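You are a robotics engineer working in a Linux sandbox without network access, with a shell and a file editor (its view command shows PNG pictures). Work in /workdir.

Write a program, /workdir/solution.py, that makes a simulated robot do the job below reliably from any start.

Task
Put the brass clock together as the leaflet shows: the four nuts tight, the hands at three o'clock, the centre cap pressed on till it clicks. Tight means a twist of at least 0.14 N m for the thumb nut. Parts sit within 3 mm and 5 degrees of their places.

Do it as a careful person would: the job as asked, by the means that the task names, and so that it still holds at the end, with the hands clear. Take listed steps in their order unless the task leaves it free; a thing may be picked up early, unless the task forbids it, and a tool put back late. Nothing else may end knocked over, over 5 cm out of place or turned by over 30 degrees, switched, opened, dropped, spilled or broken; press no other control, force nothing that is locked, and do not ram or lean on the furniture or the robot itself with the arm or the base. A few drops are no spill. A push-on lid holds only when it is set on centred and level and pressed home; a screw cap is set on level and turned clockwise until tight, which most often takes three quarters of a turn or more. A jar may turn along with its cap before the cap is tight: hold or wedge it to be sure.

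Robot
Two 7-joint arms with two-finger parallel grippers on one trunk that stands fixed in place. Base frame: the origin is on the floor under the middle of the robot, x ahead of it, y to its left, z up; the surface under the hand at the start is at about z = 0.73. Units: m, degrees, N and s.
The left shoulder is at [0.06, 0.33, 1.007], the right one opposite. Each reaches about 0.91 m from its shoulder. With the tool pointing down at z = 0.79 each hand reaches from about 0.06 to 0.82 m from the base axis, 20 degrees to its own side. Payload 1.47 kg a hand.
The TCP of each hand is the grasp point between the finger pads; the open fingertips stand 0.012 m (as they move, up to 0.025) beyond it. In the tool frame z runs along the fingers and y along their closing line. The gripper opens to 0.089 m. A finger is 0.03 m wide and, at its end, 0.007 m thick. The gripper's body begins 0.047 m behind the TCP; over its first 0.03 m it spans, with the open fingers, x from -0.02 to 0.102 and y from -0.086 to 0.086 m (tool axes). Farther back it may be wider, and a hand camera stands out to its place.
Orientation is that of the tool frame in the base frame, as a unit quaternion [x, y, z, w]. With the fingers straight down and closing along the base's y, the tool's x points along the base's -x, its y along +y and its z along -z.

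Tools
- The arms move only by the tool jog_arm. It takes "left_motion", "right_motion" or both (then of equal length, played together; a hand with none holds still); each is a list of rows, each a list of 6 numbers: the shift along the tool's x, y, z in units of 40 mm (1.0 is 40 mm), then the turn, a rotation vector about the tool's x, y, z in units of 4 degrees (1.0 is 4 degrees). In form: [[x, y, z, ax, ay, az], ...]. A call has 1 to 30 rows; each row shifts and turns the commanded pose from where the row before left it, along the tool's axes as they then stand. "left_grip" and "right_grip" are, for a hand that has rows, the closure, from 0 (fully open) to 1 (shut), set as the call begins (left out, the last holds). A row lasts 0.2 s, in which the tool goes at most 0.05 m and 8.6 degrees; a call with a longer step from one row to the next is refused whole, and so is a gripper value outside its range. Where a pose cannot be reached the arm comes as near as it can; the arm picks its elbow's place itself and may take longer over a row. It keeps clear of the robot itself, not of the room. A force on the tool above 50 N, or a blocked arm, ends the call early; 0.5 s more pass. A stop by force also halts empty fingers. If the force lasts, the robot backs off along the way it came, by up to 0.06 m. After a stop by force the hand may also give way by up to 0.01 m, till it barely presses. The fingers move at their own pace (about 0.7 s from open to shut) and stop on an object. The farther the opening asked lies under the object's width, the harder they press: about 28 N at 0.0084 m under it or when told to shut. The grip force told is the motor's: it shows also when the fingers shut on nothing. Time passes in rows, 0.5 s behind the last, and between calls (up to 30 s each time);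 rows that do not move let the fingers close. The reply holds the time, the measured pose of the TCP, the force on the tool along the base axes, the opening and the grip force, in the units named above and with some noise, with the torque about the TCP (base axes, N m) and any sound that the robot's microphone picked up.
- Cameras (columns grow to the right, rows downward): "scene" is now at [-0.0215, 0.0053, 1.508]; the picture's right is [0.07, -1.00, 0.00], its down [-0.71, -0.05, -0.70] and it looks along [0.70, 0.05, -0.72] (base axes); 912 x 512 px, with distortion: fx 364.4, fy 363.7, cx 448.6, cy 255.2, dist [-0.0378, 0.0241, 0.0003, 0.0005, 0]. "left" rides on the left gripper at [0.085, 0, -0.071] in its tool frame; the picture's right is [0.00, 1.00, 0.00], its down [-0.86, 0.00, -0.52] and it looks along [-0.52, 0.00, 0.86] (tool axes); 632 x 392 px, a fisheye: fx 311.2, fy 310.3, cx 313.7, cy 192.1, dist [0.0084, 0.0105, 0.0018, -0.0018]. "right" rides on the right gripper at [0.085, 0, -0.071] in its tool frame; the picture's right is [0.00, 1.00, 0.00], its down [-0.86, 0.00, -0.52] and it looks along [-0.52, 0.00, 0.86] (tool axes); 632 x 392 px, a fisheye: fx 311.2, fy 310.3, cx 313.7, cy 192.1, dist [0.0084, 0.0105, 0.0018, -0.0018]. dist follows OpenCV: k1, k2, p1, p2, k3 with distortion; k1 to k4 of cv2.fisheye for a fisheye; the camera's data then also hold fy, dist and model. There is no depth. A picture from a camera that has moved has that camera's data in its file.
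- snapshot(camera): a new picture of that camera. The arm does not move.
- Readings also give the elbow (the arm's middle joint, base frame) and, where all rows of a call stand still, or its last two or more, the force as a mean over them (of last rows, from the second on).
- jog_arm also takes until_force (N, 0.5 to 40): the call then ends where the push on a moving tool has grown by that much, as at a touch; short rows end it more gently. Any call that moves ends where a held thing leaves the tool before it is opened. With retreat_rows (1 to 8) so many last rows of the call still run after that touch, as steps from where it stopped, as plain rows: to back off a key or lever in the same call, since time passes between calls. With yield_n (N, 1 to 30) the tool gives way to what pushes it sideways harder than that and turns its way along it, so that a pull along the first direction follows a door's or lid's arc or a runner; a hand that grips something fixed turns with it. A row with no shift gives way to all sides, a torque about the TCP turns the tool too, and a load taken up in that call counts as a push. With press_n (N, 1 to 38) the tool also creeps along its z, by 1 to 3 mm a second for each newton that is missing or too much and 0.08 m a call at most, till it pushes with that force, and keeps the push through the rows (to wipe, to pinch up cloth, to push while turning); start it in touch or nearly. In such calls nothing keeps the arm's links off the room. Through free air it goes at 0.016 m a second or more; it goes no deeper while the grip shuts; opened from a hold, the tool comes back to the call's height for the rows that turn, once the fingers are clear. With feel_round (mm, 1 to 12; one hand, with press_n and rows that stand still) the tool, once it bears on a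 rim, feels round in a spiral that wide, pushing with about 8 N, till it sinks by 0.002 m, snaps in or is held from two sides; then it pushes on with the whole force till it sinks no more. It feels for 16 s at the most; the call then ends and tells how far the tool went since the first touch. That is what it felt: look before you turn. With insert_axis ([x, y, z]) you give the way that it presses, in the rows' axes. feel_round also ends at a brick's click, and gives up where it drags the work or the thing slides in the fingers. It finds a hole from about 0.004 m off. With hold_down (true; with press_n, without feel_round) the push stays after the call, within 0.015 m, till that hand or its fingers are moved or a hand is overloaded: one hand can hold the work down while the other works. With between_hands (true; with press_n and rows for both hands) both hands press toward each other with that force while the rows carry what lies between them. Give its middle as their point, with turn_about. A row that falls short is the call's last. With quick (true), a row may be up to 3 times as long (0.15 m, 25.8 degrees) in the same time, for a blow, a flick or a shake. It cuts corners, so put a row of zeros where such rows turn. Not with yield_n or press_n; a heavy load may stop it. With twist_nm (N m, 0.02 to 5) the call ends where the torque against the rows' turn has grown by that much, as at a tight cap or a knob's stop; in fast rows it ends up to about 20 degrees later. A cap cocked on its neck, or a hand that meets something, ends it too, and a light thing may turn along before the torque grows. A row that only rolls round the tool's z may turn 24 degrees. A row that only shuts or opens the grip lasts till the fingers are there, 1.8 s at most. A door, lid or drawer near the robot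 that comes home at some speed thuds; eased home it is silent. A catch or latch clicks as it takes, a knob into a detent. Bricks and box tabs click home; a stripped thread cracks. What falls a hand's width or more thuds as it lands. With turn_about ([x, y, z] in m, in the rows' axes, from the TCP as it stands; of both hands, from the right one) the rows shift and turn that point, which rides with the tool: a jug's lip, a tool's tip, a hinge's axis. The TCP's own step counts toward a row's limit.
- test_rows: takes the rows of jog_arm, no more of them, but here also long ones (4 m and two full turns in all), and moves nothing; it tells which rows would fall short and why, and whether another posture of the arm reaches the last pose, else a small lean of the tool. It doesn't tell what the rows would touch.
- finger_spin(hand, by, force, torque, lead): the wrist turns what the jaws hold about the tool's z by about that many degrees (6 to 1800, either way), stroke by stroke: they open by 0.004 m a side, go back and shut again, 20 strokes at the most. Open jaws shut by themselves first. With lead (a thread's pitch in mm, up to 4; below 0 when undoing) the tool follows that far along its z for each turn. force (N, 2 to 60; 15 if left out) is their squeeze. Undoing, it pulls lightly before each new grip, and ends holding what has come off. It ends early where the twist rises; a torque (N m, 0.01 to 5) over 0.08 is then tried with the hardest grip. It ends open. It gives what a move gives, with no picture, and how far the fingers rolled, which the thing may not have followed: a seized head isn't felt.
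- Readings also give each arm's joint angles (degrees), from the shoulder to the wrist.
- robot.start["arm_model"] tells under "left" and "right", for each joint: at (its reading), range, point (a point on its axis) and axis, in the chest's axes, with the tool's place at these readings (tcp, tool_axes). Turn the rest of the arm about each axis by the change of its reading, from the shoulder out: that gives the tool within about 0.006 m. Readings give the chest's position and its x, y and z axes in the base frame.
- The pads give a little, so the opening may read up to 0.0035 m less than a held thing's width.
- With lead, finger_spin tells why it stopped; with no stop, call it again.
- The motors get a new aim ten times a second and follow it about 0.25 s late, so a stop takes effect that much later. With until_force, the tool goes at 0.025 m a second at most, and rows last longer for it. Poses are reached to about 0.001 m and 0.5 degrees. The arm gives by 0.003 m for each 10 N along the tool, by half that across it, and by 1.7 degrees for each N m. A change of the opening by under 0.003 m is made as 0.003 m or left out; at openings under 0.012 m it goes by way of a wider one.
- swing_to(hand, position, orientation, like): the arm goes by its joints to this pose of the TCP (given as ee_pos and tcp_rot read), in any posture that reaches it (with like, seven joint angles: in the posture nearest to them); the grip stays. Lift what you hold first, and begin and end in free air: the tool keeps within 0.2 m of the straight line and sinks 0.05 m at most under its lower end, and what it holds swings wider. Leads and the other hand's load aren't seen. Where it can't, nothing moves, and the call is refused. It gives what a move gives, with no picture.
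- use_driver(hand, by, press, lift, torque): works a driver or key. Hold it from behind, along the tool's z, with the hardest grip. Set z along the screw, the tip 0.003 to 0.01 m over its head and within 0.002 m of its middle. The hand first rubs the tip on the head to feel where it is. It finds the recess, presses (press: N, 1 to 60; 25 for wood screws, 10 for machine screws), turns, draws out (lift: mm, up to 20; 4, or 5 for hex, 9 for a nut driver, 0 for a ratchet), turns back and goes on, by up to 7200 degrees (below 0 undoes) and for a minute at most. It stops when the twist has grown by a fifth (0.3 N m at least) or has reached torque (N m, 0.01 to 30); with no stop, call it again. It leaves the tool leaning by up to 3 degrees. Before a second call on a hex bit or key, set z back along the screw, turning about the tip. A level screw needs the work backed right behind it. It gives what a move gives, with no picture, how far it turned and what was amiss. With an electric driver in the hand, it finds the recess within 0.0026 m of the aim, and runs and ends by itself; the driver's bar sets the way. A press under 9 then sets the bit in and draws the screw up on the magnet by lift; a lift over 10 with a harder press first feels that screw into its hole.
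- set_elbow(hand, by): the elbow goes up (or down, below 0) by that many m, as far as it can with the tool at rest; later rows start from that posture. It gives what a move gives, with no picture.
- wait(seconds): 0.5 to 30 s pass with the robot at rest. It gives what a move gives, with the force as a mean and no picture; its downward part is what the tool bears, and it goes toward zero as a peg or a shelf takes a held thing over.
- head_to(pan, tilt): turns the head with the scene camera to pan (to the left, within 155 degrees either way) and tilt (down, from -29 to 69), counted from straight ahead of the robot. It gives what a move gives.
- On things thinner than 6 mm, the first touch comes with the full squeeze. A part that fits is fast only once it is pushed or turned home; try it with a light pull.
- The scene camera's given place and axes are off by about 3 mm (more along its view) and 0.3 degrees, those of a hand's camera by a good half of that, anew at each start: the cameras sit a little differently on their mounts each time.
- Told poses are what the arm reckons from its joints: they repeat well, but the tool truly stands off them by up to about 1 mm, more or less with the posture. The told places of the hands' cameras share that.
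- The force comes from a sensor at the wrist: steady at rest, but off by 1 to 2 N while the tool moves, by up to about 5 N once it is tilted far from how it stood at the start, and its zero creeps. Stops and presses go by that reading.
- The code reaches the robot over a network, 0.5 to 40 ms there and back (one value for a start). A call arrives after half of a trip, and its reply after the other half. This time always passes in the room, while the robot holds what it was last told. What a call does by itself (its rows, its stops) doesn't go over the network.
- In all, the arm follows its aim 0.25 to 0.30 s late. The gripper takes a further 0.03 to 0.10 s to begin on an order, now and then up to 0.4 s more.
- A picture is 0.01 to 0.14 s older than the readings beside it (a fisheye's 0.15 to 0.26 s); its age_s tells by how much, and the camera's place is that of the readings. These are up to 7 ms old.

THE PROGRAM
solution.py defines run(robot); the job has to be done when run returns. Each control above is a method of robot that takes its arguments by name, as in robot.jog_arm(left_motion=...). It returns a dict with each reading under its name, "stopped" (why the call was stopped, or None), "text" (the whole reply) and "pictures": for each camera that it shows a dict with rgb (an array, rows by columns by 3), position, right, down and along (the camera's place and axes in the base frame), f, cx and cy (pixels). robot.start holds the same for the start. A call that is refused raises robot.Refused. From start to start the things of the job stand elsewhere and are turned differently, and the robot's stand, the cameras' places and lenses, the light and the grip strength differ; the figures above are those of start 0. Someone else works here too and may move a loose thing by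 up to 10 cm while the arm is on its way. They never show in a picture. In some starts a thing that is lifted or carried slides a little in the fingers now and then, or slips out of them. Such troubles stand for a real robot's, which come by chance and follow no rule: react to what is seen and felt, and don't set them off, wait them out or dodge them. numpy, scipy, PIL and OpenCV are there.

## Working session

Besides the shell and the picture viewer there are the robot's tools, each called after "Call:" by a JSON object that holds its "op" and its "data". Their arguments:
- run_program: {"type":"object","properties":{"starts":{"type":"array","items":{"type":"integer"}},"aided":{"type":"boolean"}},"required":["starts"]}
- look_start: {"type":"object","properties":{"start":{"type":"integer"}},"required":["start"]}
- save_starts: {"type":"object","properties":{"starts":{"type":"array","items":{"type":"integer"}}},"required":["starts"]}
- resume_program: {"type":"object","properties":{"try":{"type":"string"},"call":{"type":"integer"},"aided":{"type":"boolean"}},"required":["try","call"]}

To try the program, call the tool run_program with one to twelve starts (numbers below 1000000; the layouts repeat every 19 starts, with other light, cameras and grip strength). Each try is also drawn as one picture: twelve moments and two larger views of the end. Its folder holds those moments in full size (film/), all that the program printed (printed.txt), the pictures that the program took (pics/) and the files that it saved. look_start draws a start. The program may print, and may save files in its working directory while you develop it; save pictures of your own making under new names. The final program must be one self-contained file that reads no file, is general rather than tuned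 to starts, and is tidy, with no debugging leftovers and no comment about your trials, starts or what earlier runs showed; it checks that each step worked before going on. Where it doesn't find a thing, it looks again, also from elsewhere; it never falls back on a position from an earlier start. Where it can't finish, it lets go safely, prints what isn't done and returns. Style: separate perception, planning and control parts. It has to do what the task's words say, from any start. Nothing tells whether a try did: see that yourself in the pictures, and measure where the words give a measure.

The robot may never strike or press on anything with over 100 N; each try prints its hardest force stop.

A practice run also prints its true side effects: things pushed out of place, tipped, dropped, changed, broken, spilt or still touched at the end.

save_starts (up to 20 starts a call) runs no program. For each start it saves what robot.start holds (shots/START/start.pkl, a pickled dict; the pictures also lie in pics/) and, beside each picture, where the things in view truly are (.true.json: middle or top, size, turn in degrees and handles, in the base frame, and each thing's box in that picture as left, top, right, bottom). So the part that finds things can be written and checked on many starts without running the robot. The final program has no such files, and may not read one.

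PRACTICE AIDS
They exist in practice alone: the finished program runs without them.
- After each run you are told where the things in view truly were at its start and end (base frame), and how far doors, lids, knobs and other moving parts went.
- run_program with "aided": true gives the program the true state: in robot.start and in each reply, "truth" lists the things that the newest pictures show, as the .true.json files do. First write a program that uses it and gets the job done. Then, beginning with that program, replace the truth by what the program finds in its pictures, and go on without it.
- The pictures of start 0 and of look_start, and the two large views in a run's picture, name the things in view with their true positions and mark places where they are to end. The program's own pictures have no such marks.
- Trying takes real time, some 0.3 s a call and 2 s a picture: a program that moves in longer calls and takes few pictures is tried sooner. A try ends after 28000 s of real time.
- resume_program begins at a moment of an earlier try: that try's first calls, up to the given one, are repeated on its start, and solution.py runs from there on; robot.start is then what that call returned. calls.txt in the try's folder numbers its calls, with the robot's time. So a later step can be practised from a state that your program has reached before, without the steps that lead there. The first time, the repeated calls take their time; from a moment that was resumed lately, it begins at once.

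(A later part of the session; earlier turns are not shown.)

View /workdir/pics/all.png

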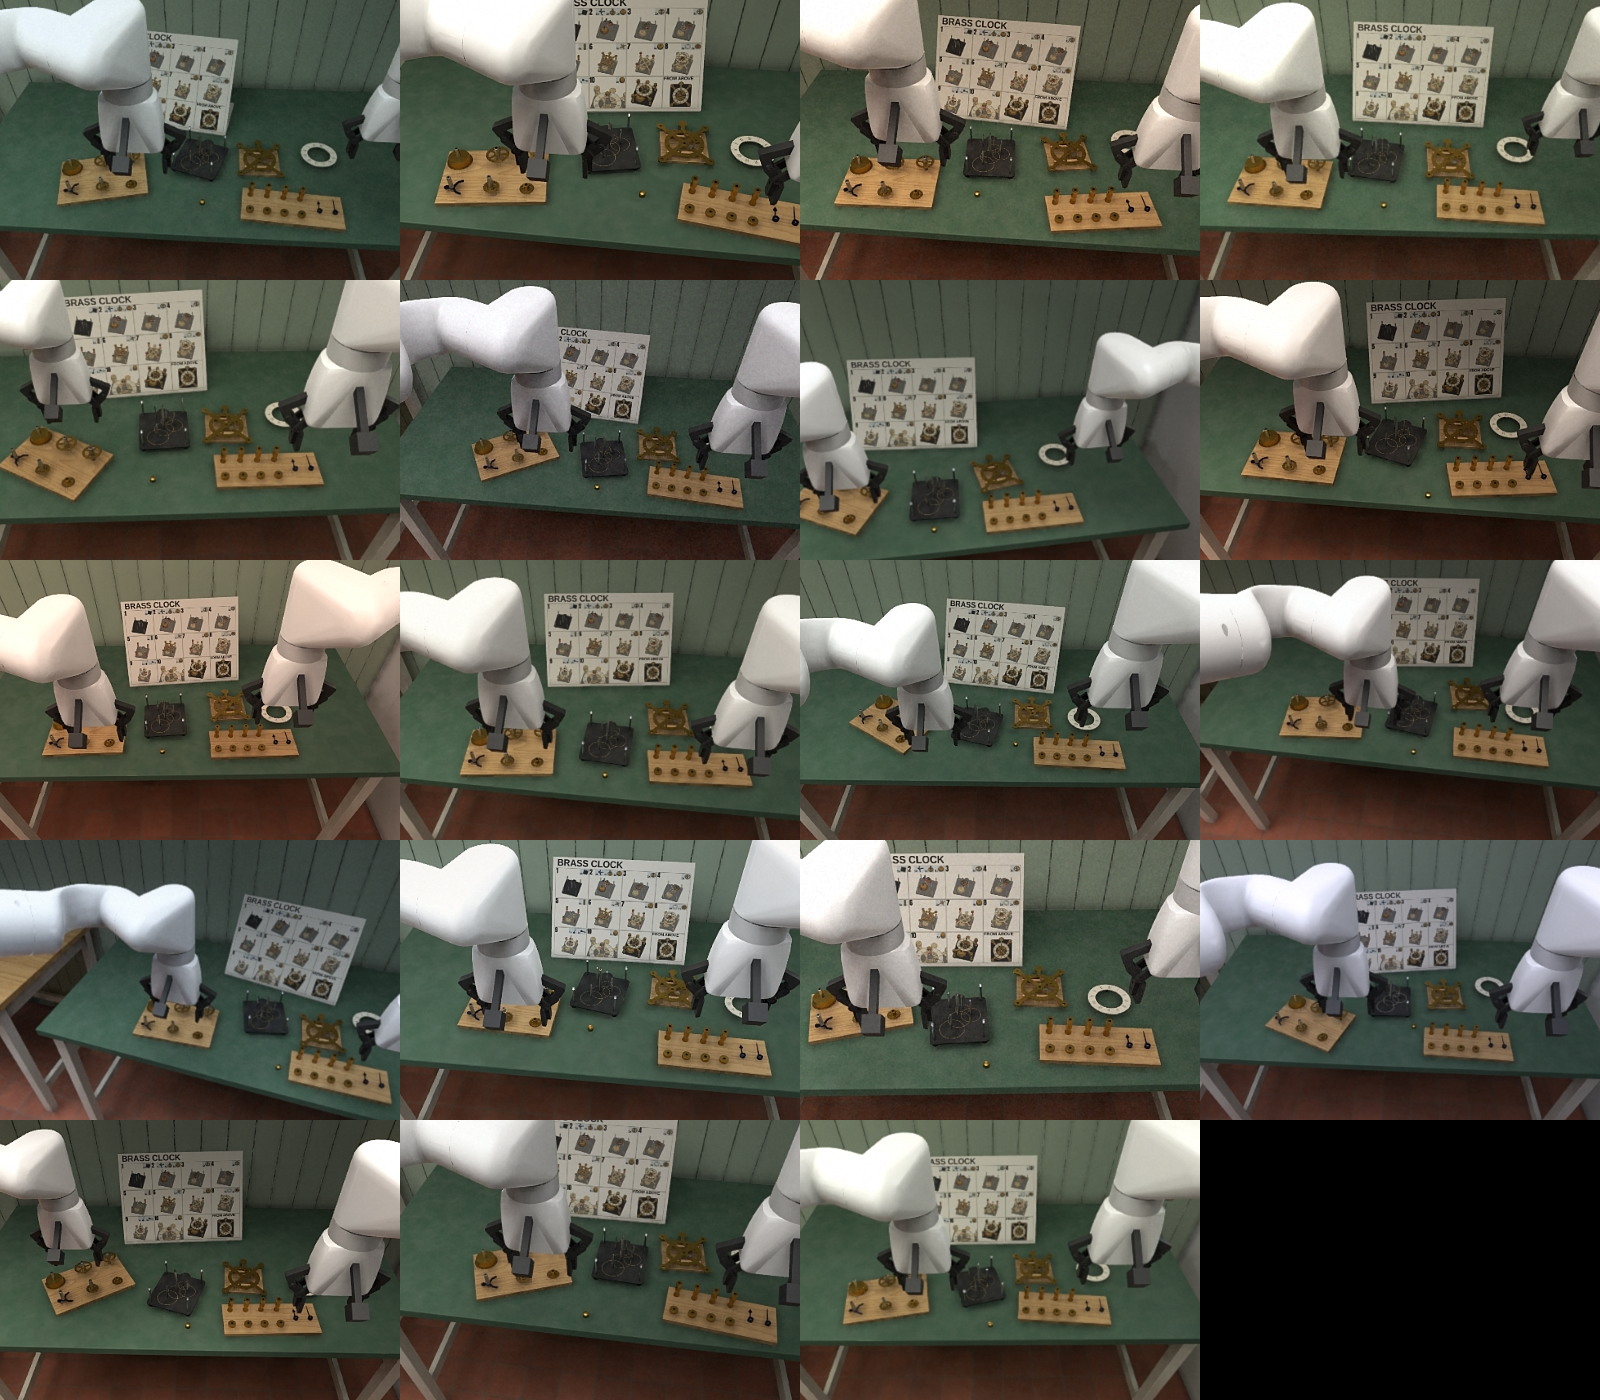

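```bash
cd /workdir; python3 -c "
import json,pickle,numpy as np
rows=[]
for i in range(19):
    d={}
    for c in ['scene','left','right']:
        t=json.load(open(f'shots/{i}/pics/000_{c}.true.json'))['things']
        for x in t:
            d.setdefault(x['name'],x)
    s=pickle.load(open(f'shots/{i}/start.pkl','rb'))
    f=lambda n:(d[n]['centre'][:2],d[n]['yaw']) if n in d else None
    print(i,'BP',f('clock back plate'),'FP',f('clock front plate'),'D',f('clock dial'),'bar',f('spring barrel'),'nut',f('thumb nut'), set(d)-{'clock back plate','clock front plate','clock dial','spring barrel','thumb nut','clock anchor','clock pillar','escape wheel','hour hand','hour wheel','large clock wheel','medium clock wheel','minute hand'})
    p=s['pictures']
    print('    ',p['scene']['position'],p['scene']['f'],p['left']['f'],p['left']['cx'],p['left']['dist'],p['right']['f'], s['left_joint angles'], s['right_joint angles'])
"; cat shots/0/pics/000_left.true.json | head -c 600
```

```text
0 BP ([0.798, 0.038], -108.0) FP ([0.798, -0.14], -90.0) D ([0.824, -0.324], -110.0) bar ([0.72, 0.416], -77.0) nut ([0.593, -0.102], -95.0) set()
     [-0.0215  0.0053  1.508 ] 364.4 311.2 313.7 [ 0.0084  0.0105  0.0018 -0.0018] 311.2 [54.0, -10.7, -24.5, 112.8, -4.4, 76.9, -149.2] [107.7, -40.1, -87.0, 102.9, -40.5, 82.1, -151.6]
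1 BP ([0.791, 0.06], -78.0) FP ([0.827, -0.129], -88.0) D ([0.815, -0.299], -86.0) bar ([0.698, 0.415], -82.0) nut ([0.605, -0.134], -98.0) set()
     [-0.0228  0.0087  1.5061] 440.5 311.2 313.7 [ 0.0084  0.0105  0.0018 -0.0018] 311.2 [40.9, -7.4, -11.7, 115.8, -1.6, 71.4, -150.2] [75.5, -39.7, -43.6, 125.5, -26.2, 85.9, -138.8]
2 BP ([0.782, 0.078], -88.0) FP ([0.812, -0.139], -82.0) D ([0.867, -0.323], -136.0) bar ([0.706, 0.427], -88.0) nut ([0.564, -0.106], -83.0) set()
     [-0.0221  0.007   1.5071] 392.6 311.2 313.7 [ 0.0084  0.0105  0.0018 -0.0018] 311.2 [39.3, -15.2, -13.8, 115.0, -3.7, 79.8, -153.4] [96.6, -43.9, -59.1, 119.8, -36.5, 87.1, -131.6]
3 BP ([0.757, 0.065], -99.0) FP ([0.756, -0.14], -91.0) D ([0.801, -0.341], -109.0) bar ([0.711, 0.409], -93.0) nut ([0.574, -0.12], -93.0) set()
     [-0.0204  0.0023  1.5046] 378.9 311.2 313.7 [ 0.0084  0.0105  0.0018 -0.0018] 311.2 [40.0, -12.0, -13.3, 119.0, -2.9, 72.8, -152.1] [106.9, -38.5, -87.2, 106.7, -39.3, 78.6, -150.4]
4 BP ([0.802, 0.047], -87.0) FP ([0.809, -0.132], -92.0) D ([0.846, -0.305], -89.0) bar ([0.77, 0.388], -119.0) nut ([0.609, -0.11], -90.0) set()
     [-0.0225 -0.0033  1.506 ] 392.2 311.2 313.7 [ 0.0084  0.0105  0.0018 -0.0018] 311.2 [-25.7, 18.6, 43.6, 96.7, -13.6, 70.1, -159.0] [77.7, -36.5, -43.5, 119.1, -24.1, 89.1, -139.1]
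5 BP ([0.711, 0.042], -81.0) FP ([0.78, -0.134], -90.0) D ([0.83, -0.307], -102.0) bar ([0.708, 0.431], -61.0) nut ([0.598, -0.12], -96.0) set()
     [-0.0221  0.0073  1.5071] 332.0 311.2 313.7 [ 0.0084  0.0105  0.0018 -0.0018] 311.2 [47.7, -11.2, -19.3, 113.2, -3.8, 77.4, -150.4] [80.3, -32.1, -46.7, 120.6, -23.0, 83.3, -138.7]
6 BP ([0.698, 0.059], -92.0) FP ([0.778, -0.131], -80.0) D ([0.834, -0.34], -144.0) bar ([0.799, 0.407], -116.0) nut ([0.579, -0.098], -90.0) set()
     [-0.0183 -0.0112  1.5151] 354.5 311.2 313.7 [ 0.0084  0.0105  0.0018 -0.0018] 311.2 [105.1, -31.2, -75.9, 116.6, -31.5, 74.3, -139.1] [106.6, -36.3, -87.9, 106.9, -37.3, 77.5, -151.6]
7 BP ([0.73, 0.059], -107.0) FP ([0.784, -0.121], -89.0) D ([0.814, -0.263], -87.0) bar ([0.693, 0.422], -92.0) nut ([0.572, -0.111], -83.0) set()
     [-0.023   0.0067  1.5055] 376.3 311.2 313.7 [ 0.0084  0.0105  0.0018 -0.0018] 311.2 [39.8, -12.1, -13.4, 121.0, -3.0, 70.8, -152.3] [76.3, -39.1, -45.3, 127.7, -26.9, 82.8, -138.1]
8 BP ([0.742, 0.081], -86.0) FP ([0.8, -0.137], -87.0) D ([0.764, -0.301], -101.0) bar ([0.718, 0.425], -88.0) nut ([0.597, -0.089], -89.0) set()
     [-0.0234 -0.0016  1.5046] 316.7 311.2 313.7 [ 0.0084  0.0105  0.0018 -0.0018] 311.2 [38.6, -17.8, -15.3, 125.7, -4.9, 71.6, -154.4] [82.6, -28.0, -48.0, 117.1, -20.7, 82.9, -139.2]
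9 BP ([0.701, 0.041], -94.0) FP ([0.819, -0.139], -86.0) D ([0.772, -0.312], -97.0) bar ([0.667, 0.406], -83.0) nut ([0.598, -0.101], -87.0) set()
     [-0.0217  0.0091  1.5082] 362.0 311.2 313.7 [ 0.0084  0.0105  0.0018 -0.0018] 311.2 [38.8, -17.9, -15.2, 124.2, -4.9, 73.2, -154.3] [80.7, -29.8, -48.7, 124.1, -22.6, 77.6, -138.8]
10 BP ([0.735, 0.058], -106.0) FP ([0.789, -0.124], -92.0) D ([0.762, -0.296], -77.0) bar ([0.831, 0.396], -122.0) nut ([0.595, -0.139], -94.0) set()
     [-2.2400e-02  1.0000e-03  1.5061e+00] 322.2 311.2 313.7 [ 0.0084  0.0105  0.0018 -0.0018] 311.2 [40.3, -8.7, -12.4, 121.2, -2.0, 67.5, -151.1] [81.4, -32.7, -45.8, 116.2, -22.8, 88.1, -138.7]
11 BP ([0.712, 0.041], -99.0) FP ([0.824, -0.141], -84.0) D ([0.766, -0.311], -74.0) bar ([0.699, 0.412], -85.0) nut ([0.585, -0.113], -91.0) set()
     [-0.0254  0.0104  1.5025] 328.6 311.2 313.7 [ 0.0084  0.0105  0.0018 -0.0018] 311.2 [31.9, -5.8, -2.7, 118.2, -0.3, 67.7, -150.7] [84.4, -25.4, -49.8, 117.0, -19.6, 80.4, -139.2]
12 BP ([0.799, 0.042], -76.0) FP ([0.776, -0.145], -86.0) D ([0.859, -0.295], -84.0) bar ([0.719, 0.403], -86.0) nut ([0.587, -0.085], -89.0) set()
     [-0.0242  0.0251  1.5098] 326.5 311.2 313.7 [ 0.0084  0.0105  0.0018 -0.0018] 311.2 [93.7, -26.6, -69.4, 119.4, -26.2, 72.4, -145.0] [75.3, -13.4, -56.8, 120.3, -12.1, 67.6, -156.0]
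13 BP ([0.8, 0.061], -102.0) FP ([0.827, -0.143], -94.0) D ([0.781, -0.341], -115.0) bar ([0.758, 0.388], -93.0) nut ([0.581, -0.121], -92.0) set()
     [-0.0222  0.0077  1.5071] 390.7 311.2 313.7 [ 0.0084  0.0105  0.0018 -0.0018] 311.2 [39.0, -16.6, -14.7, 124.1, -4.3, 71.9, -153.7] [84.6, -24.4, -49.6, 114.8, -18.5, 81.9, -139.6]
14 BP ([0.713, 0.075], -86.0) FP ([0.822, -0.132], -93.0) D ([0.768, -0.306], -102.0) bar ([0.775, 0.424], -77.0) nut ([0.604, -0.136], -94.0) set()
     [-2.1400e-02 -9.0000e-04  1.5079e+00] 432.1 311.2 313.7 [ 0.0084  0.0105  0.0018 -0.0018] 311.2 [40.2, -11.3, -13.0, 118.2, -2.7, 72.8, -151.9] [90.7, -44.7, -53.8, 114.3, -34.7, 95.0, -136.9]
15 BP ([0.793, 0.053], -89.0) FP ([0.827, -0.14], -88.0) D ([0.876, -0.31], -87.0) bar ([0.753, 0.381], -112.0) nut ([0.581, -0.082], -93.0) set()
     [-0.0218  0.004   1.5072] 313.6 311.2 313.7 [ 0.0084  0.0105  0.0018 -0.0018] 311.2 [41.0, -8.6, -12.1, 112.9, -1.9, 75.6, -150.6] [76.7, -37.4, -43.8, 122.6, -24.9, 86.6, -139.0]
16 BP ([0.724, 0.06], -108.0) FP ([0.788, -0.146], -93.0) D ([0.763, -0.336], -98.0) bar ([0.748, 0.444], -58.0) nut ([0.589, -0.097], -88.0) set()
     [-0.0217  0.002   1.5072] 349.8 311.2 313.7 [ 0.0084  0.0105  0.0018 -0.0018] 311.2 [122.3, -34.4, -99.5, 98.8, -34.9, 77.3, -150.5] [76.8, -37.9, -45.0, 125.7, -26.0, 83.8, -138.4]
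17 BP ([0.758, 0.033], -93.0) FP ([0.812, -0.138], -88.0) D ([0.815, -0.324], -73.0) bar ([0.698, 0.401], -68.0) nut ([0.592, -0.11], -98.0) set()
     [-0.0249  0.0105  1.5034] 391.7 311.2 313.7 [ 0.0084  0.0105  0.0018 -0.0018] 311.2 [39.9, -12.9, -13.6, 119.4, -3.1, 73.2, -152.5] [81.0, -31.5, -47.5, 121.4, -23.0, 81.8, -138.5]
18 BP ([0.724, 0.044], -75.0) FP ([0.797, -0.14], -90.0) D ([0.785, -0.335], -84.0) bar ([0.699, 0.424], -80.0) nut ([0.606, -0.099], -95.0) set()
     [-2.2600e-02  1.0000e-04  1.5059e+00] 333.7 311.2 313.7 [ 0.0084  0.0105  0.0018 -0.0018] 311.2 [40.8, -8.7, -12.1, 114.9, -1.9, 73.6, -150.6] [80.5, -33.9, -45.2, 116.9, -23.4, 88.5, -138.7]
{"time_s": 0.0, "things": [{"name": "clock back plate", "centre": [0.798, 0.038, 0.783], "size": [0.14, 0.165, 0.106], "yaw": -108.0, "tilt": 0, "foot_top_z": [0.73, 0.836], "box": [215, 247, 310, 338]}, {"name": "spring barrel", "centre": [0.72, 0.416, 0.767], "size": [0.059, 0.059, 0.045], "yaw": -77.0, "tilt": 0, "foot_top_z": [0.744, 0.789], "box": [456, 242, 485, 275]}, {"name": "escape wheel", "centre": [0.65, 0.308, 0.767], "size": [0.034, 0.034, 0.045], "yaw": -77.0, "tilt": 0, "foot_top_z": [0.744, 0.789], "box": [411, 220, 435, 247]}, {"name": "clock anchor", "centre": [0.63, 0.392, 
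```

```bash
mkdir -p /workdir/dev; cd /workdir; cat > dev/geo.py <<'EOF'
import numpy as np, cv2, json, pickle
from scipy.spatial.transform import Rotation as Rot
def loadpic(path):
    d=json.load(open(path.replace('.png','.json')))
    d={k:(np.array(v) if isinstance(v,list) else v) for k,v in d.items()}
    d['rgb']=cv2.imread(path)[:,:,::-1].copy()
    return d
def camR(c):
    R=np.array([c['right'],c['down'],c['along']],float).T
    u,s,vt=np.linalg.svd(R); return u@vt
def project(c,P):
    P=np.asarray(P,float); q=(P-c['position'])@camR(c)
    k=c['dist']
    if c['model']=='fisheye':
        r=np.hypot(q[...,0],q[...,1]); th=np.arctan2(r,q[...,2]); t2=th*th
        d=th*(1+t2*(k[0]+t2*(k[1]+t2*(k[2]+t2*k[3]))))/np.maximum(r,1e-12)
        x,y=q[...,0]*d,q[...,1]*d
    else:
        a,b=q[...,0]/q[...,2],q[...,1]/q[...,2]; r2=a*a+b*b
        g=1+r2*(k[0]+r2*(k[1]+r2*k[4]))
        x=a*g+2*k[2]*a*b+k[3]*(r2+2*a*a); y=b*g+k[2]*(r2+2*b*b)+2*k[3]*a*b
    return np.stack([c['f']*x+c['cx'],c['fy']*y+c['cy']],-1)
def ray(c,uv):
    uv=np.asarray(uv,float).reshape(-1,1,2)
    K=np.array([[c['f'],0,c['cx']],[0,c['fy'],c['cy']],[0,0,1]])
    if c['model']=='fisheye': n=cv2.fisheye.undistortPoints(uv,K,np.array(c['dist'],float))
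    else: n=cv2.undistortPoints(uv,K,np.array(c['dist'],float))
    n=n.reshape(-1,2); d=np.c_[n,np.ones(len(n))]@camR(c).T
    return d/np.linalg.norm(d,axis=1,keepdims=True)
def onplane(c,uv,z):
    d=ray(c,uv); return c['position']+d*((z-c['position'][2])/d[:,2])[:,None]
def triang(obs):
    A=np.zeros((3,3)); b=np.zeros(3)
    for c,uv in obs:
        d=ray(c,uv)[0]; M=np.eye(3)-np.outer(d,d); A+=M; b+=M@c['position']
    return np.linalg.solve(A,b)
def ortho(c,centre,z,half,res=0.0002,yaw=0):
    """top view: picture up = +x (rotated by yaw), picture left=+y"""
    hx,hy=(half,half) if np.isscalar(half) else half
    a=np.arange(hx,-hx,-res); b=np.arange(hy,-hy,-res)
    A,B=np.meshgrid(a,b,indexing='ij'); cs,sn=np.cos(np.radians(yaw)),np.sin(np.radians(yaw))
    P=np.stack([centre[0]+cs*A-sn*B,centre[1]+sn*A+cs*B,np.full_like(A,z)],-1)
    uv=project(c,P).astype(np.float32)
    return cv2.remap(c['rgb'],uv[...,0],uv[...,1],cv2.INTER_CUBIC)
def save(name,im): cv2.imwrite(name,im[:,:,::-1])
EOF
python3 -c "
import sys; sys.path.insert(0,'dev')
from geo import *
c=loadpic('shots/3/pics/000_scene.png')
save('pics/a.png',cv2.resize(c['rgb'][80:360,256:656],None,fx=4,fy=4,interpolation=cv2.INTER_CUBIC))
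print(onplane(c,[[256+152,80+126],[256+284,80+126]],0.74))
l=loadpic('shots/3/pics/000_left.png')
save('pics/b.png',cv2.resize(l['rgb'],None,fx=2,fy=2,interpolation=cv2.INTER_CUBIC))
"
```

```text
[[ 0.90778227  0.15681428  0.74      ]
 [ 0.91991601 -0.2604357   0.74      ]]
```

View /workdir/pics/a.png

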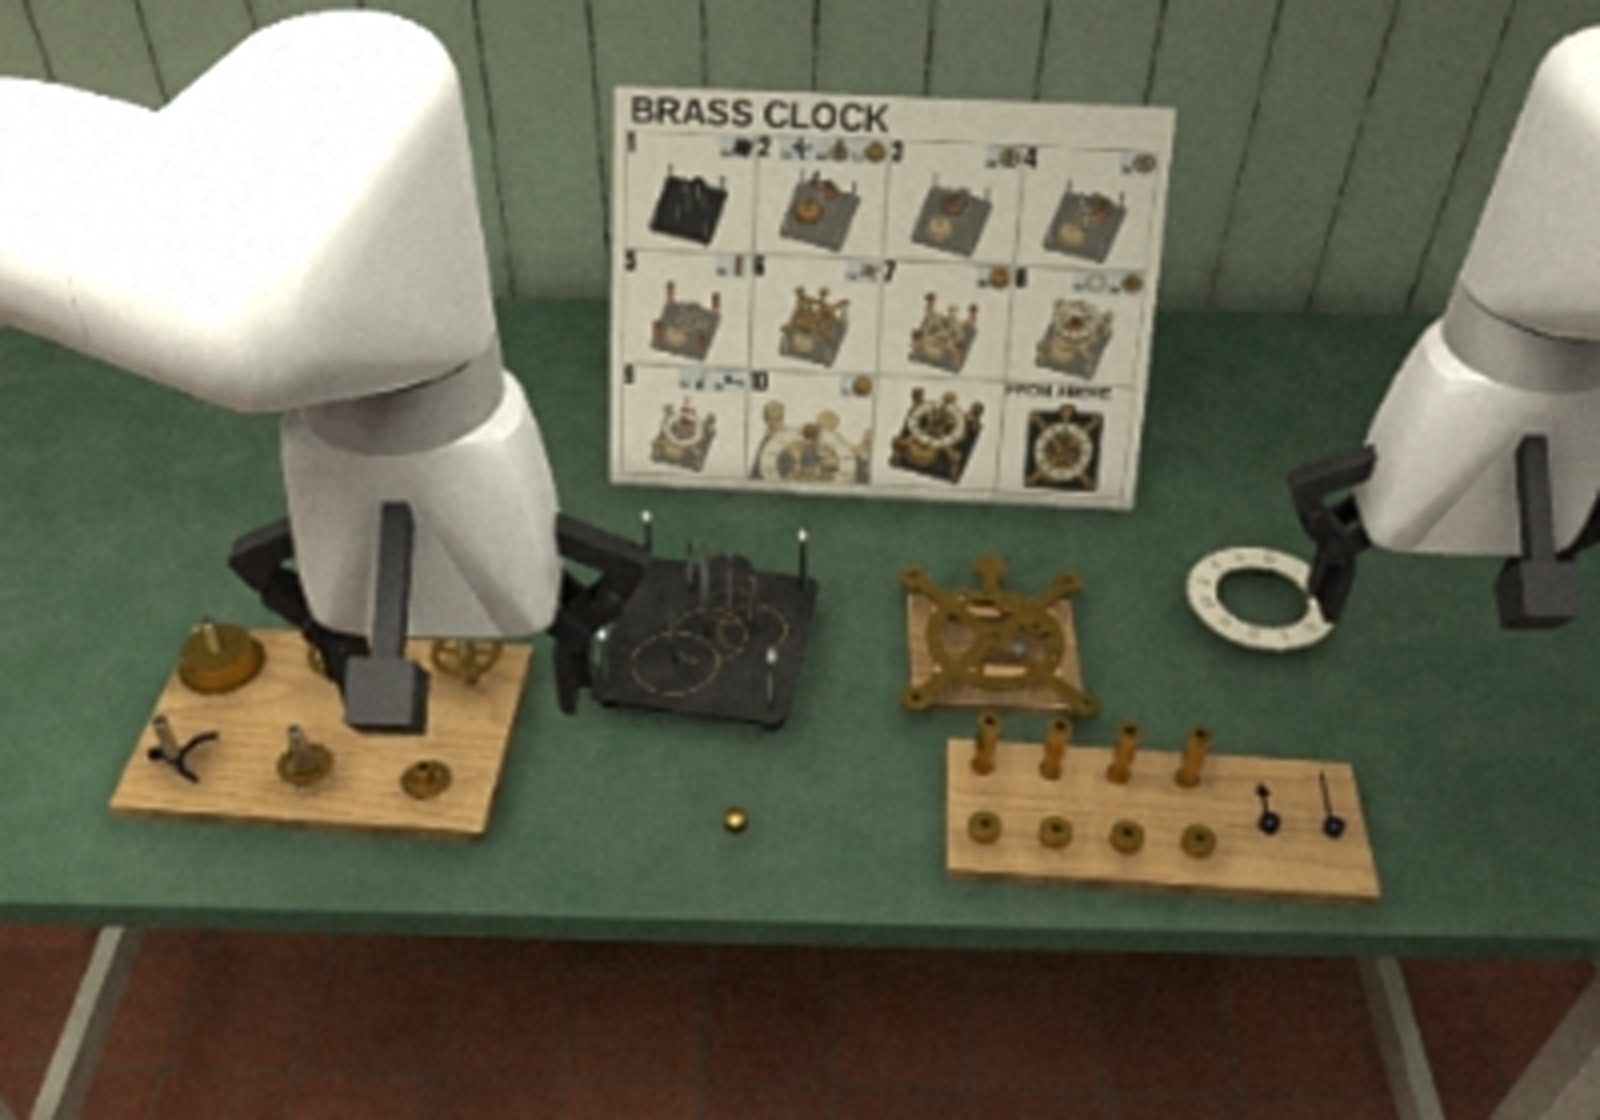

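```bash
cd /workdir; cat > dev/kin.py <<'EOF'
import numpy as np, pickle
from scipy.spatial.transform import Rotation as Rot
from scipy.optimize import least_squares
class Arm:
    def __init__(s,start,hand):
        m=start['arm_model'][hand]; s.at=np.array(m['at']); s.rng=np.array(m['range']); 
        s.pt=np.array(m['point'])+start['chest position']; s.ax=np.array(m['axis']); s.ax/=np.linalg.norm(s.ax,axis=1)[:,None]
        s.tcp=np.array(m['tcp'])+start['chest position']; s.R0=np.array(m['tool_axes']).T
    def fk(s,q,pts=False):
        R=np.eye(3); t=np.zeros(3); P=[]
        for i in range(7):
            P.append(R@s.pt[i]+t)
            Ri=Rot.from_rotvec(s.ax[i]*np.radians(q[i]-s.at[i])).as_matrix()
            t=R@(s.pt[i]-Ri@s.pt[i])+t; R=R@Ri
        if pts: return R@s.tcp+t,R@s.R0,np.array(P)
        return R@s.tcp+t,R@s.R0
    def ik(s,p,R,q0=None):
        q0=s.at if q0 is None else np.array(q0)
        def f(q):
            a,B=s.fk(q); return np.r_[(a-p)*1000,Rot.from_matrix(B@R.T).as_rotvec()*200,(q-q0)*1e-3]
        r=least_squares(f,np.clip(q0,s.rng[:,0]+1.1,s.rng[:,1]-1.1),bounds=(s.rng[:,0]+1,s.rng[:,1]-1))
        return r.x,np.linalg.norm(r.fun[:3]),np.linalg.norm(r.fun[3:6])/200*57.3
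DOWN=np.diag([-1.,1,-1])
def Rz(a): return Rot.from_euler('z',a,degrees=True).as_matrix()
def Ry(a): return Rot.from_euler('y',a,degrees=True).as_matrix()
def Rx(a): return Rot.from_euler('x',a,degrees=True).as_matrix()
if __name__=='__main__':
    st=pickle.load(open('/workdir/shots/0/start.pkl','rb'))
    for h,sg in (('left',1),('right',-1)):
        a=Arm(st,h)
        for z in (0.74,0.79,0.85,0.9,0.95):
          out=[]
          for tilt in (0,10,20,30,45,60):
            az=-22*sg
            R=Rz(az)@Ry(-tilt)@DOWN
            d=np.array([np.cos(np.radians(az)),np.sin(np.radians(az)),0])
            lo,hi=0.5,1.0
            for _ in range(10):
                m=(lo+hi)/2; p=np.array([0.06,0.33*sg,z])+d*m
                q,e,er=a.ik(p,R)
                if e<0.3 and er<0.2: lo=m; qq=q
                else: hi=m
            out.append(round(lo,3))
          print(h,z,out,np.round(qq))
EOF
python3 dev/kin.py
```

```text
left 0.74 [0.725, 0.766, 0.802, 0.832, 0.86, 0.866] [  21.   98.    2.   25.   -8.   -2. -174.]
left 0.79 [0.724, 0.767, 0.805, 0.836, 0.87, 0.881] [  20.   94.    4.   23.  -11.    3. -174.]
left 0.85 [0.719, 0.763, 0.803, 0.838, 0.876, 0.893] [  20.   89.    7.   23.  -13.    9. -174.]
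left 0.9 [0.71, 0.755, 0.797, 0.834, 0.877, 0.898] [  20.   83.    8.   25.  -14.   12. -174.]
left 0.95 [0.697, 0.743, 0.788, 0.827, 0.874, 0.9] [  19.   80.   11.   23.  -17.   17. -174.]
right 0.74 [0.699, 0.74, 0.777, 0.807, 0.837, 0.847] [ 174. -111.  -84.   45. -147.   25. -136.]
right 0.79 [0.699, 0.741, 0.779, 0.812, 0.846, 0.859] [ 174. -106.  -85.   46. -141.   28. -139.]
right 0.85 [0.694, 0.738, 0.778, 0.812, 0.851, 0.87] [ 174.  -99.  -89.   47. -131.   31. -140.]
right 0.9 [0.686, 0.73, 0.772, 0.81, 0.852, 0.875] [ 174.  -94.  -88.   48. -126.   34. -143.]
right 0.95 [0.674, 0.72, 0.764, 0.803, 0.849, 0.876] [ 174.  -90.  -86.   49. -122.   38. -145.]
```

```bash
cd /workdir; cat > dev/base.py <<'EOF'
import numpy as np, cv2, pickle, time
from scipy.spatial.transform import Rotation as Rot
DOWN=np.diag([-1.,1,-1])
def Rz(a): return Rot.from_euler('z',a,degrees=True).as_matrix()
def Ry(a): return Rot.from_euler('y',a,degrees=True).as_matrix()
def Rx(a): return Rot.from_euler('x',a,degrees=True).as_matrix()
class Bot:
    def __init__(s,robot):
        s.r=robot; s.last=robot.start; s.n=0
    def pose(s,h):
        return np.array(s.last[h+'_ee_pos'],float),Rot.from_quat(s.last[h+'_tcp_rot']).as_matrix()
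    def rows(s,p0,R0,p1,R1,step=0.04,turn=7.0,n=None):
        rv=Rot.from_matrix(R0.T@R1).as_rotvec()
        n=n or max(1,int(np.ceil(max(np.linalg.norm(p1-p0)/step,np.degrees(np.linalg.norm(rv))/turn))))
        out=[]
        for i in range(n):
            R=R0@Rot.from_rotvec(rv*i/n).as_matrix()
            out.append(list(R.T@(p1-p0)/n/0.04)+list(np.degrees(rv)/n/4))
        return out
    def move(s,h,p,R=None,grip=None,step=0.04,**kw):
        p0,R0=s.pose(h); R=R0 if R is None else R; p=np.array(p,float)
        rows=s.rows(p0,R0,p,R,step)
        for i in range(0,len(rows),30):
            a={h+'_motion':rows[i:i+30]}
            if grip is not None: a[h+'_grip']=grip
            s.last=s.r.jog_arm(**a,**kw)
            if s.last['stopped']: print('STOP',s.last['stopped']); break
        p1,R1=s.pose(h)
        print(h,'t=%.1f'%s.last['time_s'],'to',np.round(p,4),'err mm',np.round((p1-p)*1000,1),'deg',np.round(np.degrees(Rot.from_matrix(R1@R.T).as_rotvec()),1),'F',s.last[h+'_force'],'w',s.last[h+'_grip_width'],'q',s.last[h+'_joint angles'])
        return s.last
    def snap(s,cam,name):
        r=s.r.snapshot(camera=cam); p=r['pictures'][cam]
        pickle.dump({'pic':p,'truth':r.get('truth'),'read':{k:v for k,v in s.last.items() if k not in('pictures','arm_model')}},open(name+'.pkl','wb'))
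        return r
EOF
cat > dev/e1.py <<'EOF'
def run(robot):
    b=Bot(robot)
    r=b.move('left',[0.62,0.15,1.03],Ry(-20)@DOWN)
    print(r['text']); print(r.keys(), r['pictures'].keys())
    for h,y,az in (('left',0.10,0),('left',0.0,-12),('right',-0.10,12),('right',-0.21,0)):
        if y==-0.10: b.move('left',[0.55,0.3,1.03],DOWN)
        for x,z in ((0.90,0.99),(0.87,0.91),(0.85,0.86)):
            b.move(h,[x-0.02*(az!=0),y,z],Rz(az)@Ry(-(39 if z>0.87 else 30))@DOWN)
            r=b.snap(h,'leaf_%d_%d'%(y*100,z*100))
        b.move(h,[0.8,y,1.0])
    print(r['text']); print(r.keys())
EOF
cat dev/base.py dev/e1.py > solution.py
python3 -c "
import sys; sys.path.insert(0,'dev')
from geo import *
c=loadpic('shots/3/pics/000_scene.png')
# leaflet top corners by symmetric width
for uv in ([256+615/4,80+87/4],[256+1175/4,80+108/4]):
    for z in (0.95,1.0,1.05): print(onplane(c,[uv],z))
"
```

```text
[[1.18865294 0.16399617 0.95      ]]
[[1.0796507  0.14941844 1.        ]]
[[0.97064845 0.13484071 1.05      ]]
[[ 1.16498283 -0.28963257  0.95      ]]
[[ 1.05811457 -0.26331337  1.        ]]
[[ 0.9512463  -0.23699417  1.05      ]]
```

```bash
cd /workdir; sed -i 's/((0.90,0.99),(0.87,0.91),(0.85,0.86))/((0.90,1.0),(0.89,0.93),(0.86,0.875))/; s/39 if z>0.87 else 30/45 if z>0.9 else 28/' dev/e1.py; cat dev/base.py dev/e1.py > solution.py
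```

```text
(no output)
```

Call:
{"op": "run_program", "data": {"starts": [3], "aided": true}}

```text
start 3: the program ran to its end; ended at 27 s after 30 calls; force stops 0; side effects: none; picture: runs/002_start3/film.png
truly, at the start (base frame, m): clock back plate middle [0.757, 0.065, 0.783], turned -99.0 degrees; spring barrel middle [0.711, 0.409, 0.767], turned -93.0 degrees; escape wheel middle [0.613, 0.324, 0.767], turned -93.0 degrees; clock anchor middle [0.618, 0.411, 0.767], turned -93.0 degrees; large clock wheel middle [0.706, 0.314, 0.767], turned -93.0 degrees; medium clock wheel middle [0.701, 0.229, 0.767], turned -93.0 degrees; hour wheel middle [0.609, 0.245, 0.752], turned -93.0 degrees; clock pillar middle [0.632, -0.123, 0.767], turned -93.0 degrees; clock pillar middle [0.63, -0.168, 0.767], turned -93.0 degrees; clock pillar middle [0.627, -0.213, 0.767], turned -93.0 degrees; clock pillar middle [0.625, -0.258, 0.767], turned -93.0 degrees; hour hand middle [0.602, -0.306, 0.748], turned -93.0 degrees; minute hand middle [0.606, -0.347, 0.748], turned -93.0 degrees; clock front plate middle [0.756, -0.14, 0.752], turned -91.0 degrees; clock dial middle [0.801, -0.341, 0.739], turned -109.0 degrees; thumb nut middle [0.574, -0.12, 0.75], turned -93.0 degrees
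truly, at the end (base frame, m): clock back plate middle [0.757, 0.065, 0.783], turned -99.0 degrees; spring barrel middle [0.711, 0.409, 0.767], turned -93.0 degrees; escape wheel middle [0.613, 0.324, 0.767], turned -93.0 degrees; clock anchor middle [0.618, 0.411, 0.767], turned -93.0 degrees; large clock wheel middle [0.706, 0.314, 0.767], turned -93.0 degrees; medium clock wheel middle [0.701, 0.229, 0.767], turned -93.0 degrees; hour wheel middle [0.609, 0.245, 0.752], turned -93.0 degrees; clock pillar middle [0.632, -0.123, 0.767], turned -93.0 degrees; clock pillar middle [0.63, -0.168, 0.767], turned -93.0 degrees; clock pillar middle [0.627, -0.213, 0.767], turned -93.0 degrees; clock pillar middle [0.625, -0.258, 0.767], turned -93.0 degrees; hour hand middle [0.602, -0.306, 0.748], turned -93.0 degrees; minute hand middle [0.606, -0.347, 0.748], turned -93.0 degrees; clock front plate middle [0.756, -0.14, 0.752], turned -91.0 degrees; clock dial middle [0.801, -0.341, 0.739], turned -109.0 degrees; thumb nut middle [0.574, -0.12, 0.75], turned -93.0 degrees
.  -0.  -0.1] F [-0.5, 0.5, 0.5] w 0.0887 q [23.7, 65.8, -16.0, 42.3, -2.5, 30.1, -155.8]
left t=6.4 to [0.86  0.1   0.875] err mm [ 8.9  0.4 17.5] deg [ 0.1 -5.5 -0.1] F [-0.3, 0.4, 0.4] w 0.0887 q [21.0, 74.0, -13.2, 25.7, 1.6, 49.0, -159.9]
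left t=7.9 to [0.8 0.1 1. ] err mm [ 0.   0.3 -2.6] deg [0. 0. 0.] F [0.2, 0.6, -0.4] w 0.0887 q [28.8, 41.6, -14.7, 66.8, -2.3, 41.0, -158.4]
left t=9.4 to [0.88 0.   1.  ] err mm [-21.3  24.9   1.5] deg [0.1 2.9 2.9] F [-0.2, 0.3, 0.4] w 0.0887 q [24.9, 67.8, -9.8, 24.3, -1.3, 47.1, -163.8]
left t=10.6 to [0.87 0.   0.93] err mm [-1.1  0.7 -0.9] deg [ 0.2 -0.2  0.3] F [0.0, 0.5, -0.1] w 0.0887 q [26.0, 76.1, -11.4, 22.8, -0.6, 37.5, -163.8]
left t=11.4 to [0.84  0.    0.875] err mm [29.   0.7 54.4] deg [ -3.3 -16.8   0.1] F [-0.1, -0.1, 0.2] w 0.0887 q [26.0, 76.1, -11.4, 22.8, -0.6, 37.4, -163.8]
left t=12.9 to [0.8 0.  1. ] err mm [-0.9 -0.6  0.3] deg [-0.2 -0.  -0.1] F [-0.1, 0.3, 0.2] w 0.0887 q [35.0, 43.8, -14.6, 69.9, -4.0, 23.4, -160.5]
left t=15.8 to [0.55 0.3  1.03] err mm [ 0.2 -0.1  1. ] deg [0.  0.  0.1] F [-0.1, 0.0, 0.4] w 0.0887 q [-17.6, 2.5, 21.6, 103.6, -1.0, 74.1, -175.6]
right t=18.7 to [ 0.88 -0.1   1.  ] err mm [ 0.6 -1.   0.3] deg [-0.1 -0.2  0. ] F [0.0, -0.3, 0.4] w 0.0887 q [175.0, -68.7, -117.4, 42.4, -75.2, 47.1, -152.4]
right t=19.7 to [ 0.87 -0.1   0.93] err mm [-0.4  1.1 -0.4] deg [-0.1  0.1  0. ] F [-0.3, 0.1, 0.5] w 0.0887 q [170.1, -70.0, -120.7, 53.9, -81.0, 39.7, -143.0]
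right t=20.9 to [ 0.84  -0.1    0.875] err mm [-0.9  0.5 -0.3] deg [0.3 0.3 0.3] F [0.1, 0.1, 0.3] w 0.0887 q [175.3, -74.5, -117.3, 44.3, -70.9, 57.7, -154.2]
right t=22.5 to [ 0.8 -0.1  1. ] err mm [ 0.5 -0.9 -0.1] deg [-0.2 -0.1 -0.3] F [-0.1, 0.0, 0.3] w 0.0887 q [168.9, -61.1, -111.1, 54.0, -67.3, 66.8, -151.6]
right t=23.8 to [ 0.9  -0.21  1.  ] err mm [-1.1  1.8  0.7] deg [0.1 0.2 0.3] F [-0.3, 0.2, 0.5] w 0.0887 q [167.6, -67.9, -117.2, 43.9, -78.9, 49.2, -145.5]
right t=24.8 to [ 0.89 -0.21  0.93] err mm [ 0.5 -0.9 -0.2] deg [ 0.  -0.4 -0.4] F [-0.2, 0.1, 0.8] w 0.0887 q [162.5, -69.0, -121.1, 55.4, -85.6, 41.6, -134.7]
right t=26.0 to [ 0.86  -0.21   0.875] err mm [ 0.4 -1.  -0.2] deg [0.  0.1 0. ] F [-0.3, -0.4, -0.1] w 0.0887 q [166.9, -73.8, -117.0, 46.2, -74.1, 58.7, -147.8]
right t=27.4 to [ 0.8  -0.21  1.  ] err mm [ 0.1  2.4 -0.7] deg [-0.1  0.   0.1] F [0.0, 0.0, 0.2] w 0.0887 q [155.1, -55.9, -111.5, 65.7, -66.9, 64.5, -142.8]
taken
dict_keys(['stopped', 'text', 'taken', 'truth', 'pictures'])
```

```bash
cd /workdir; ls runs runs/002_start3 runs/002_start3/pics; head -40 runs/002_start3/printed.txt; head -5 runs/002_start3/calls.txt | cut -c1-300
```

```text
runs:
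002_start3

runs/002_start3:
calls.txt
film
film.png
leaf_-10_100.pkl
leaf_-10_87.pkl
leaf_-10_93.pkl
leaf_-21_100.pkl
leaf_-21_87.pkl
leaf_-21_93.pkl
leaf_0_100.pkl
leaf_0_87.pkl
leaf_0_93.pkl
leaf_10_100.pkl
leaf_10_87.pkl
leaf_10_93.pkl
pics
printed.txt
solution.py

runs/002_start3/pics:
000_left.json
000_left.png
000_right.json
000_right.png
000_scene.json
000_scene.png
003_left.json
003_left.png
006_left.json
006_left.png
008_left.json
008_left.png
011_left.json
011_left.png
014_left.json
014_left.png
016_left.json
016_left.png
021_right.json
021_right.png
023_right.json
023_right.png
026_right.json
026_right.png
029_right.json
029_right.png
031_right.json
031_right.png
034_right.json
034_right.png
left t=1.6 to [0.62 0.15 1.03] err mm [0.1 0.2 0.5] deg [-0.2 -0.  -0.2] F [-0.1, 0.1, 0.7] w 0.0887 q [35.0, 7.5, -16.0, 104.2, -5.6, 49.7, -157.8]
time_s: 1.6
left_ee_pos: [0.6201, 0.1502, 1.0305]
left_tcp_rot: [0.001, 0.985, -0.002, 0.174]
left_force: [-0.1, 0.1, 0.7]
left_wrist_torque: [-0.03, 0.0, -0.01]
left_grip_width: 0.0887
left_gripper_force: 0.0
left_joint angles: [35.0, 7.5, -16.0, 104.2, -5.6, 49.7, -157.8]
left_elbow: [0.1409, 0.2909, 1.2909]
right_ee_pos: [0.5553, -0.321, 0.9829]
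right_tcp_rot: [0.0, 1.0, 0.0, 0.001]
right_force: [-0.2, 0.2, 0.3]
right_wrist_torque: [-0.03, -0.03, 0.0]
right_grip_width: 0.0887
right_gripper_force: 0.0
right_joint angles: [106.8, -38.4, -87.2, 106.8, -39.4, 78.6, -150.4]
right_elbow: [0.1619, -0.4872, 1.2382]
left joints allow a turn about the tool's z of: [20.0, -360.0]
chest position: [-0.0, -0.0001, 1.0069]
chest axes: [[1.0, 0.0, -0.0001], [0.0, 1.0, 0.0001], [0.0001, -0.0001, 1.0]]
head pan, tilt: [1.6, 46.8]
dict_keys(['stopped', 'text', 'time_s', 'left_ee_pos', 'left_tcp_rot', 'left_force', 'left_wrist_torque', 'left_grip_width', 'left_gripper_force', 'left_joint angles', 'left_elbow', 'right_ee_pos', 'right_tcp_rot', 'right_force', 'right_wrist_torque', 'right_grip_width', 'right_gripper_force', 'right_joint angles', 'right_elbow', "left joints allow a turn about the tool's z of", 'chest position', 'chest axes', 'head pan, tilt', 'truth', 'pictures']) dict_keys([])
left t=3.9 to [0.9 0.1 1. ] err mm [-13.2   2.8   0.9] deg [0.1 1.2 0.1] F [-0.1, 0.2, 0.3] w 0.0887 q [21.2, 68.6, -15.0, 24.1, -0.8, 46.2, -158.6]
left t=5.2 to [0.89 0.1  0.93] err mm [ 0.   0.7 -0.8] deg [ 0.  -0.  -0.1] F [-0.5, 0.5, 0.5] w 0.0887 q [23.7, 65.8, -16.0, 42.3, -2.5, 30.1, -155.8]
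left t=6.4 to [0.86  0.1   0.875] err mm [ 8.9  0.4 17.5] deg [ 0.1 -5.5 -0.1] F [-0.3, 0.4, 0.4] w 0.0887 q [21.0, 74.0, -13.2, 25.7, 1.6, 49.0, -159.9]
left t=7.9 to [0.8 0.1 1. ] err mm [ 0.   0.3 -2.6] deg [0. 0. 0.] F [0.2, 0.6, -0.4] w 0.0887 q [28.8, 41.6, -14.7, 66.8, -2.3, 41.0, -158.4]
left t=9.4 to [0.88 0.   1.  ] err mm [-21.3  24.9   1.5] deg [0.1 2.9 2.9] F [-0.2, 0.3, 0.4] w 0.0887 q [24.9, 67.8, -9.8, 24.3, -1.3, 47.1, -163.8]
left t=10.6 to [0.87 0.   0.93] err mm [-1.1  0.7 -0.9] deg [ 0.2 -0.2  0.3] F [0.0, 0.5, -0.1] w 0.0887 q [26.0, 76.1, -11.4, 22.8, -0.6, 37.5, -163.8]
left t=11.4 to [0.84  0.    0.875] err mm [29.   0.7 54.4] deg [ -3.3 -16.8   0.1] F [-0.1, -0.1, 0.2] w 0.0887 q [26.0, 76.1, -11.4, 22.8, -0.6, 37.4, -163.8]
left t=12.9 to [0.8 0.  1. ] err mm [-0.9 -0.6  0.3] deg [-0.2 -0.  -0.1] F [-0.1, 0.3, 0.2] w 0.0887 q [35.0, 43.8, -14.6, 69.9, -4.0, 23.4, -160.5]
left t=15.8 to [0.55 0.3  1.03] err mm [ 0.2 -0.1  1. ] deg [0.  0.  0.1] F [-0.1, 0.0, 0.4] w 0.0887 q [-17.6, 2.5, 21.6, 103.6, -1.0, 74.1, -175.6]
right t=18.7 to [ 0.88 -0.1   1.  ] err mm [ 0.6 -1.   0.3] deg [-0.1 -0.2  0. ] F [0.0, -0.3, 0.4] w 0.0887 q [175.0, -68.7, -117.4, 42.4, -75.2, 47.1, -152.4]
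right t=19.7 to [ 0.87 -0.1   0.93] err mm [-0.4  1.1 -0.4] deg [-0.1  0.1  0. ] F [-0.3, 0.1, 0.5] w 0.0887 q [170.1, -70.0, -120.7, 53.9, -81.0, 39.7, -143.0]
right t=20.9 to [ 0.84  -0.1    0.875] err mm [-0.9  0.5 -0.3] deg [0.3 0.3 0.3] F [0.1, 0.1, 0.3] w 0.0887 q [175.3, -74.5, -117.3, 44.3, -70.9, 57.7, -154.2]
right t=22.5 to [ 0.8 -0.1  1. ] err mm [ 0.5 -0.9 -0.1] deg [-0.2 -0.1 -0.3] F [-0.1, 0.0, 0.3] w 0.0887 q [168.9, -61.1, -111.1, 54.0, -67.3, 66.8, -151.6]
right t=23.8 to [ 0.9  -0.21  1.  ] err mm [-1.1  1.8  0.7] deg [0.1 0.2 0.3] F [-0.3, 0.2, 0.5] w 0.0887 q [167.6, -67.9, -117.2, 43.9, -78.9, 49.2, -145.5]
right t=24.8 to [ 0.89 -0.21  0.93] err mm [ 0.5 -0.9 -0.2] deg [ 0.  -0.4 -0.4] F [-0.2, 0.1, 0.8] w 0.0887 q [162.5, -69.0, -121.1, 55.4, -85.6, 41.6, -134.7]
right t=26.0 to [ 0.86  -0.21   0.875] err mm [ 0.4 -1.  -0.2] deg [0.  0.1 0. ] F [-0.3, -0.4, -0.1] w 0.0887 q [166.9, -73.8, -117.0, 46.2, -74.1, 58.7, -147.8]
right t=27.4 to [ 0.8  -0.21  1.  ] err mm [ 0.1  2.4 -0.7] deg [-0.1  0.   0.1] F [0.0, 0.0, 0.2] w 0.0887 q [155.1, -55.9, -111.5, 65.7, -66.9, 64.5, -142.8]
1 1.6 s jog_arm
2 3.9 s jog_arm
3 3.9 s snapshot
4 5.2 s jog_arm
5 5.3 s snapshot
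```

```bash
cd /workdir; cat > dev/leaf.py <<'EOF'
import sys; sys.path.insert(0,'dev')
from geo import *
import glob
fs=sorted(glob.glob('runs/002_start3/pics/0*_*t.png'))[2:]
ims=[cv2.imread(f)[::-1,::-1] for f in fs]
W=np.zeros((392*4,632*3,3),np.uint8)
for i,im in enumerate(ims): W[(i//3)*392:(i//3+1)*392,(i%3)*632:(i%3+1)*632]=im
cv2.imwrite('pics/a.png',W)
EOF
python3 dev/leaf.py
```

```text
(no output)
```

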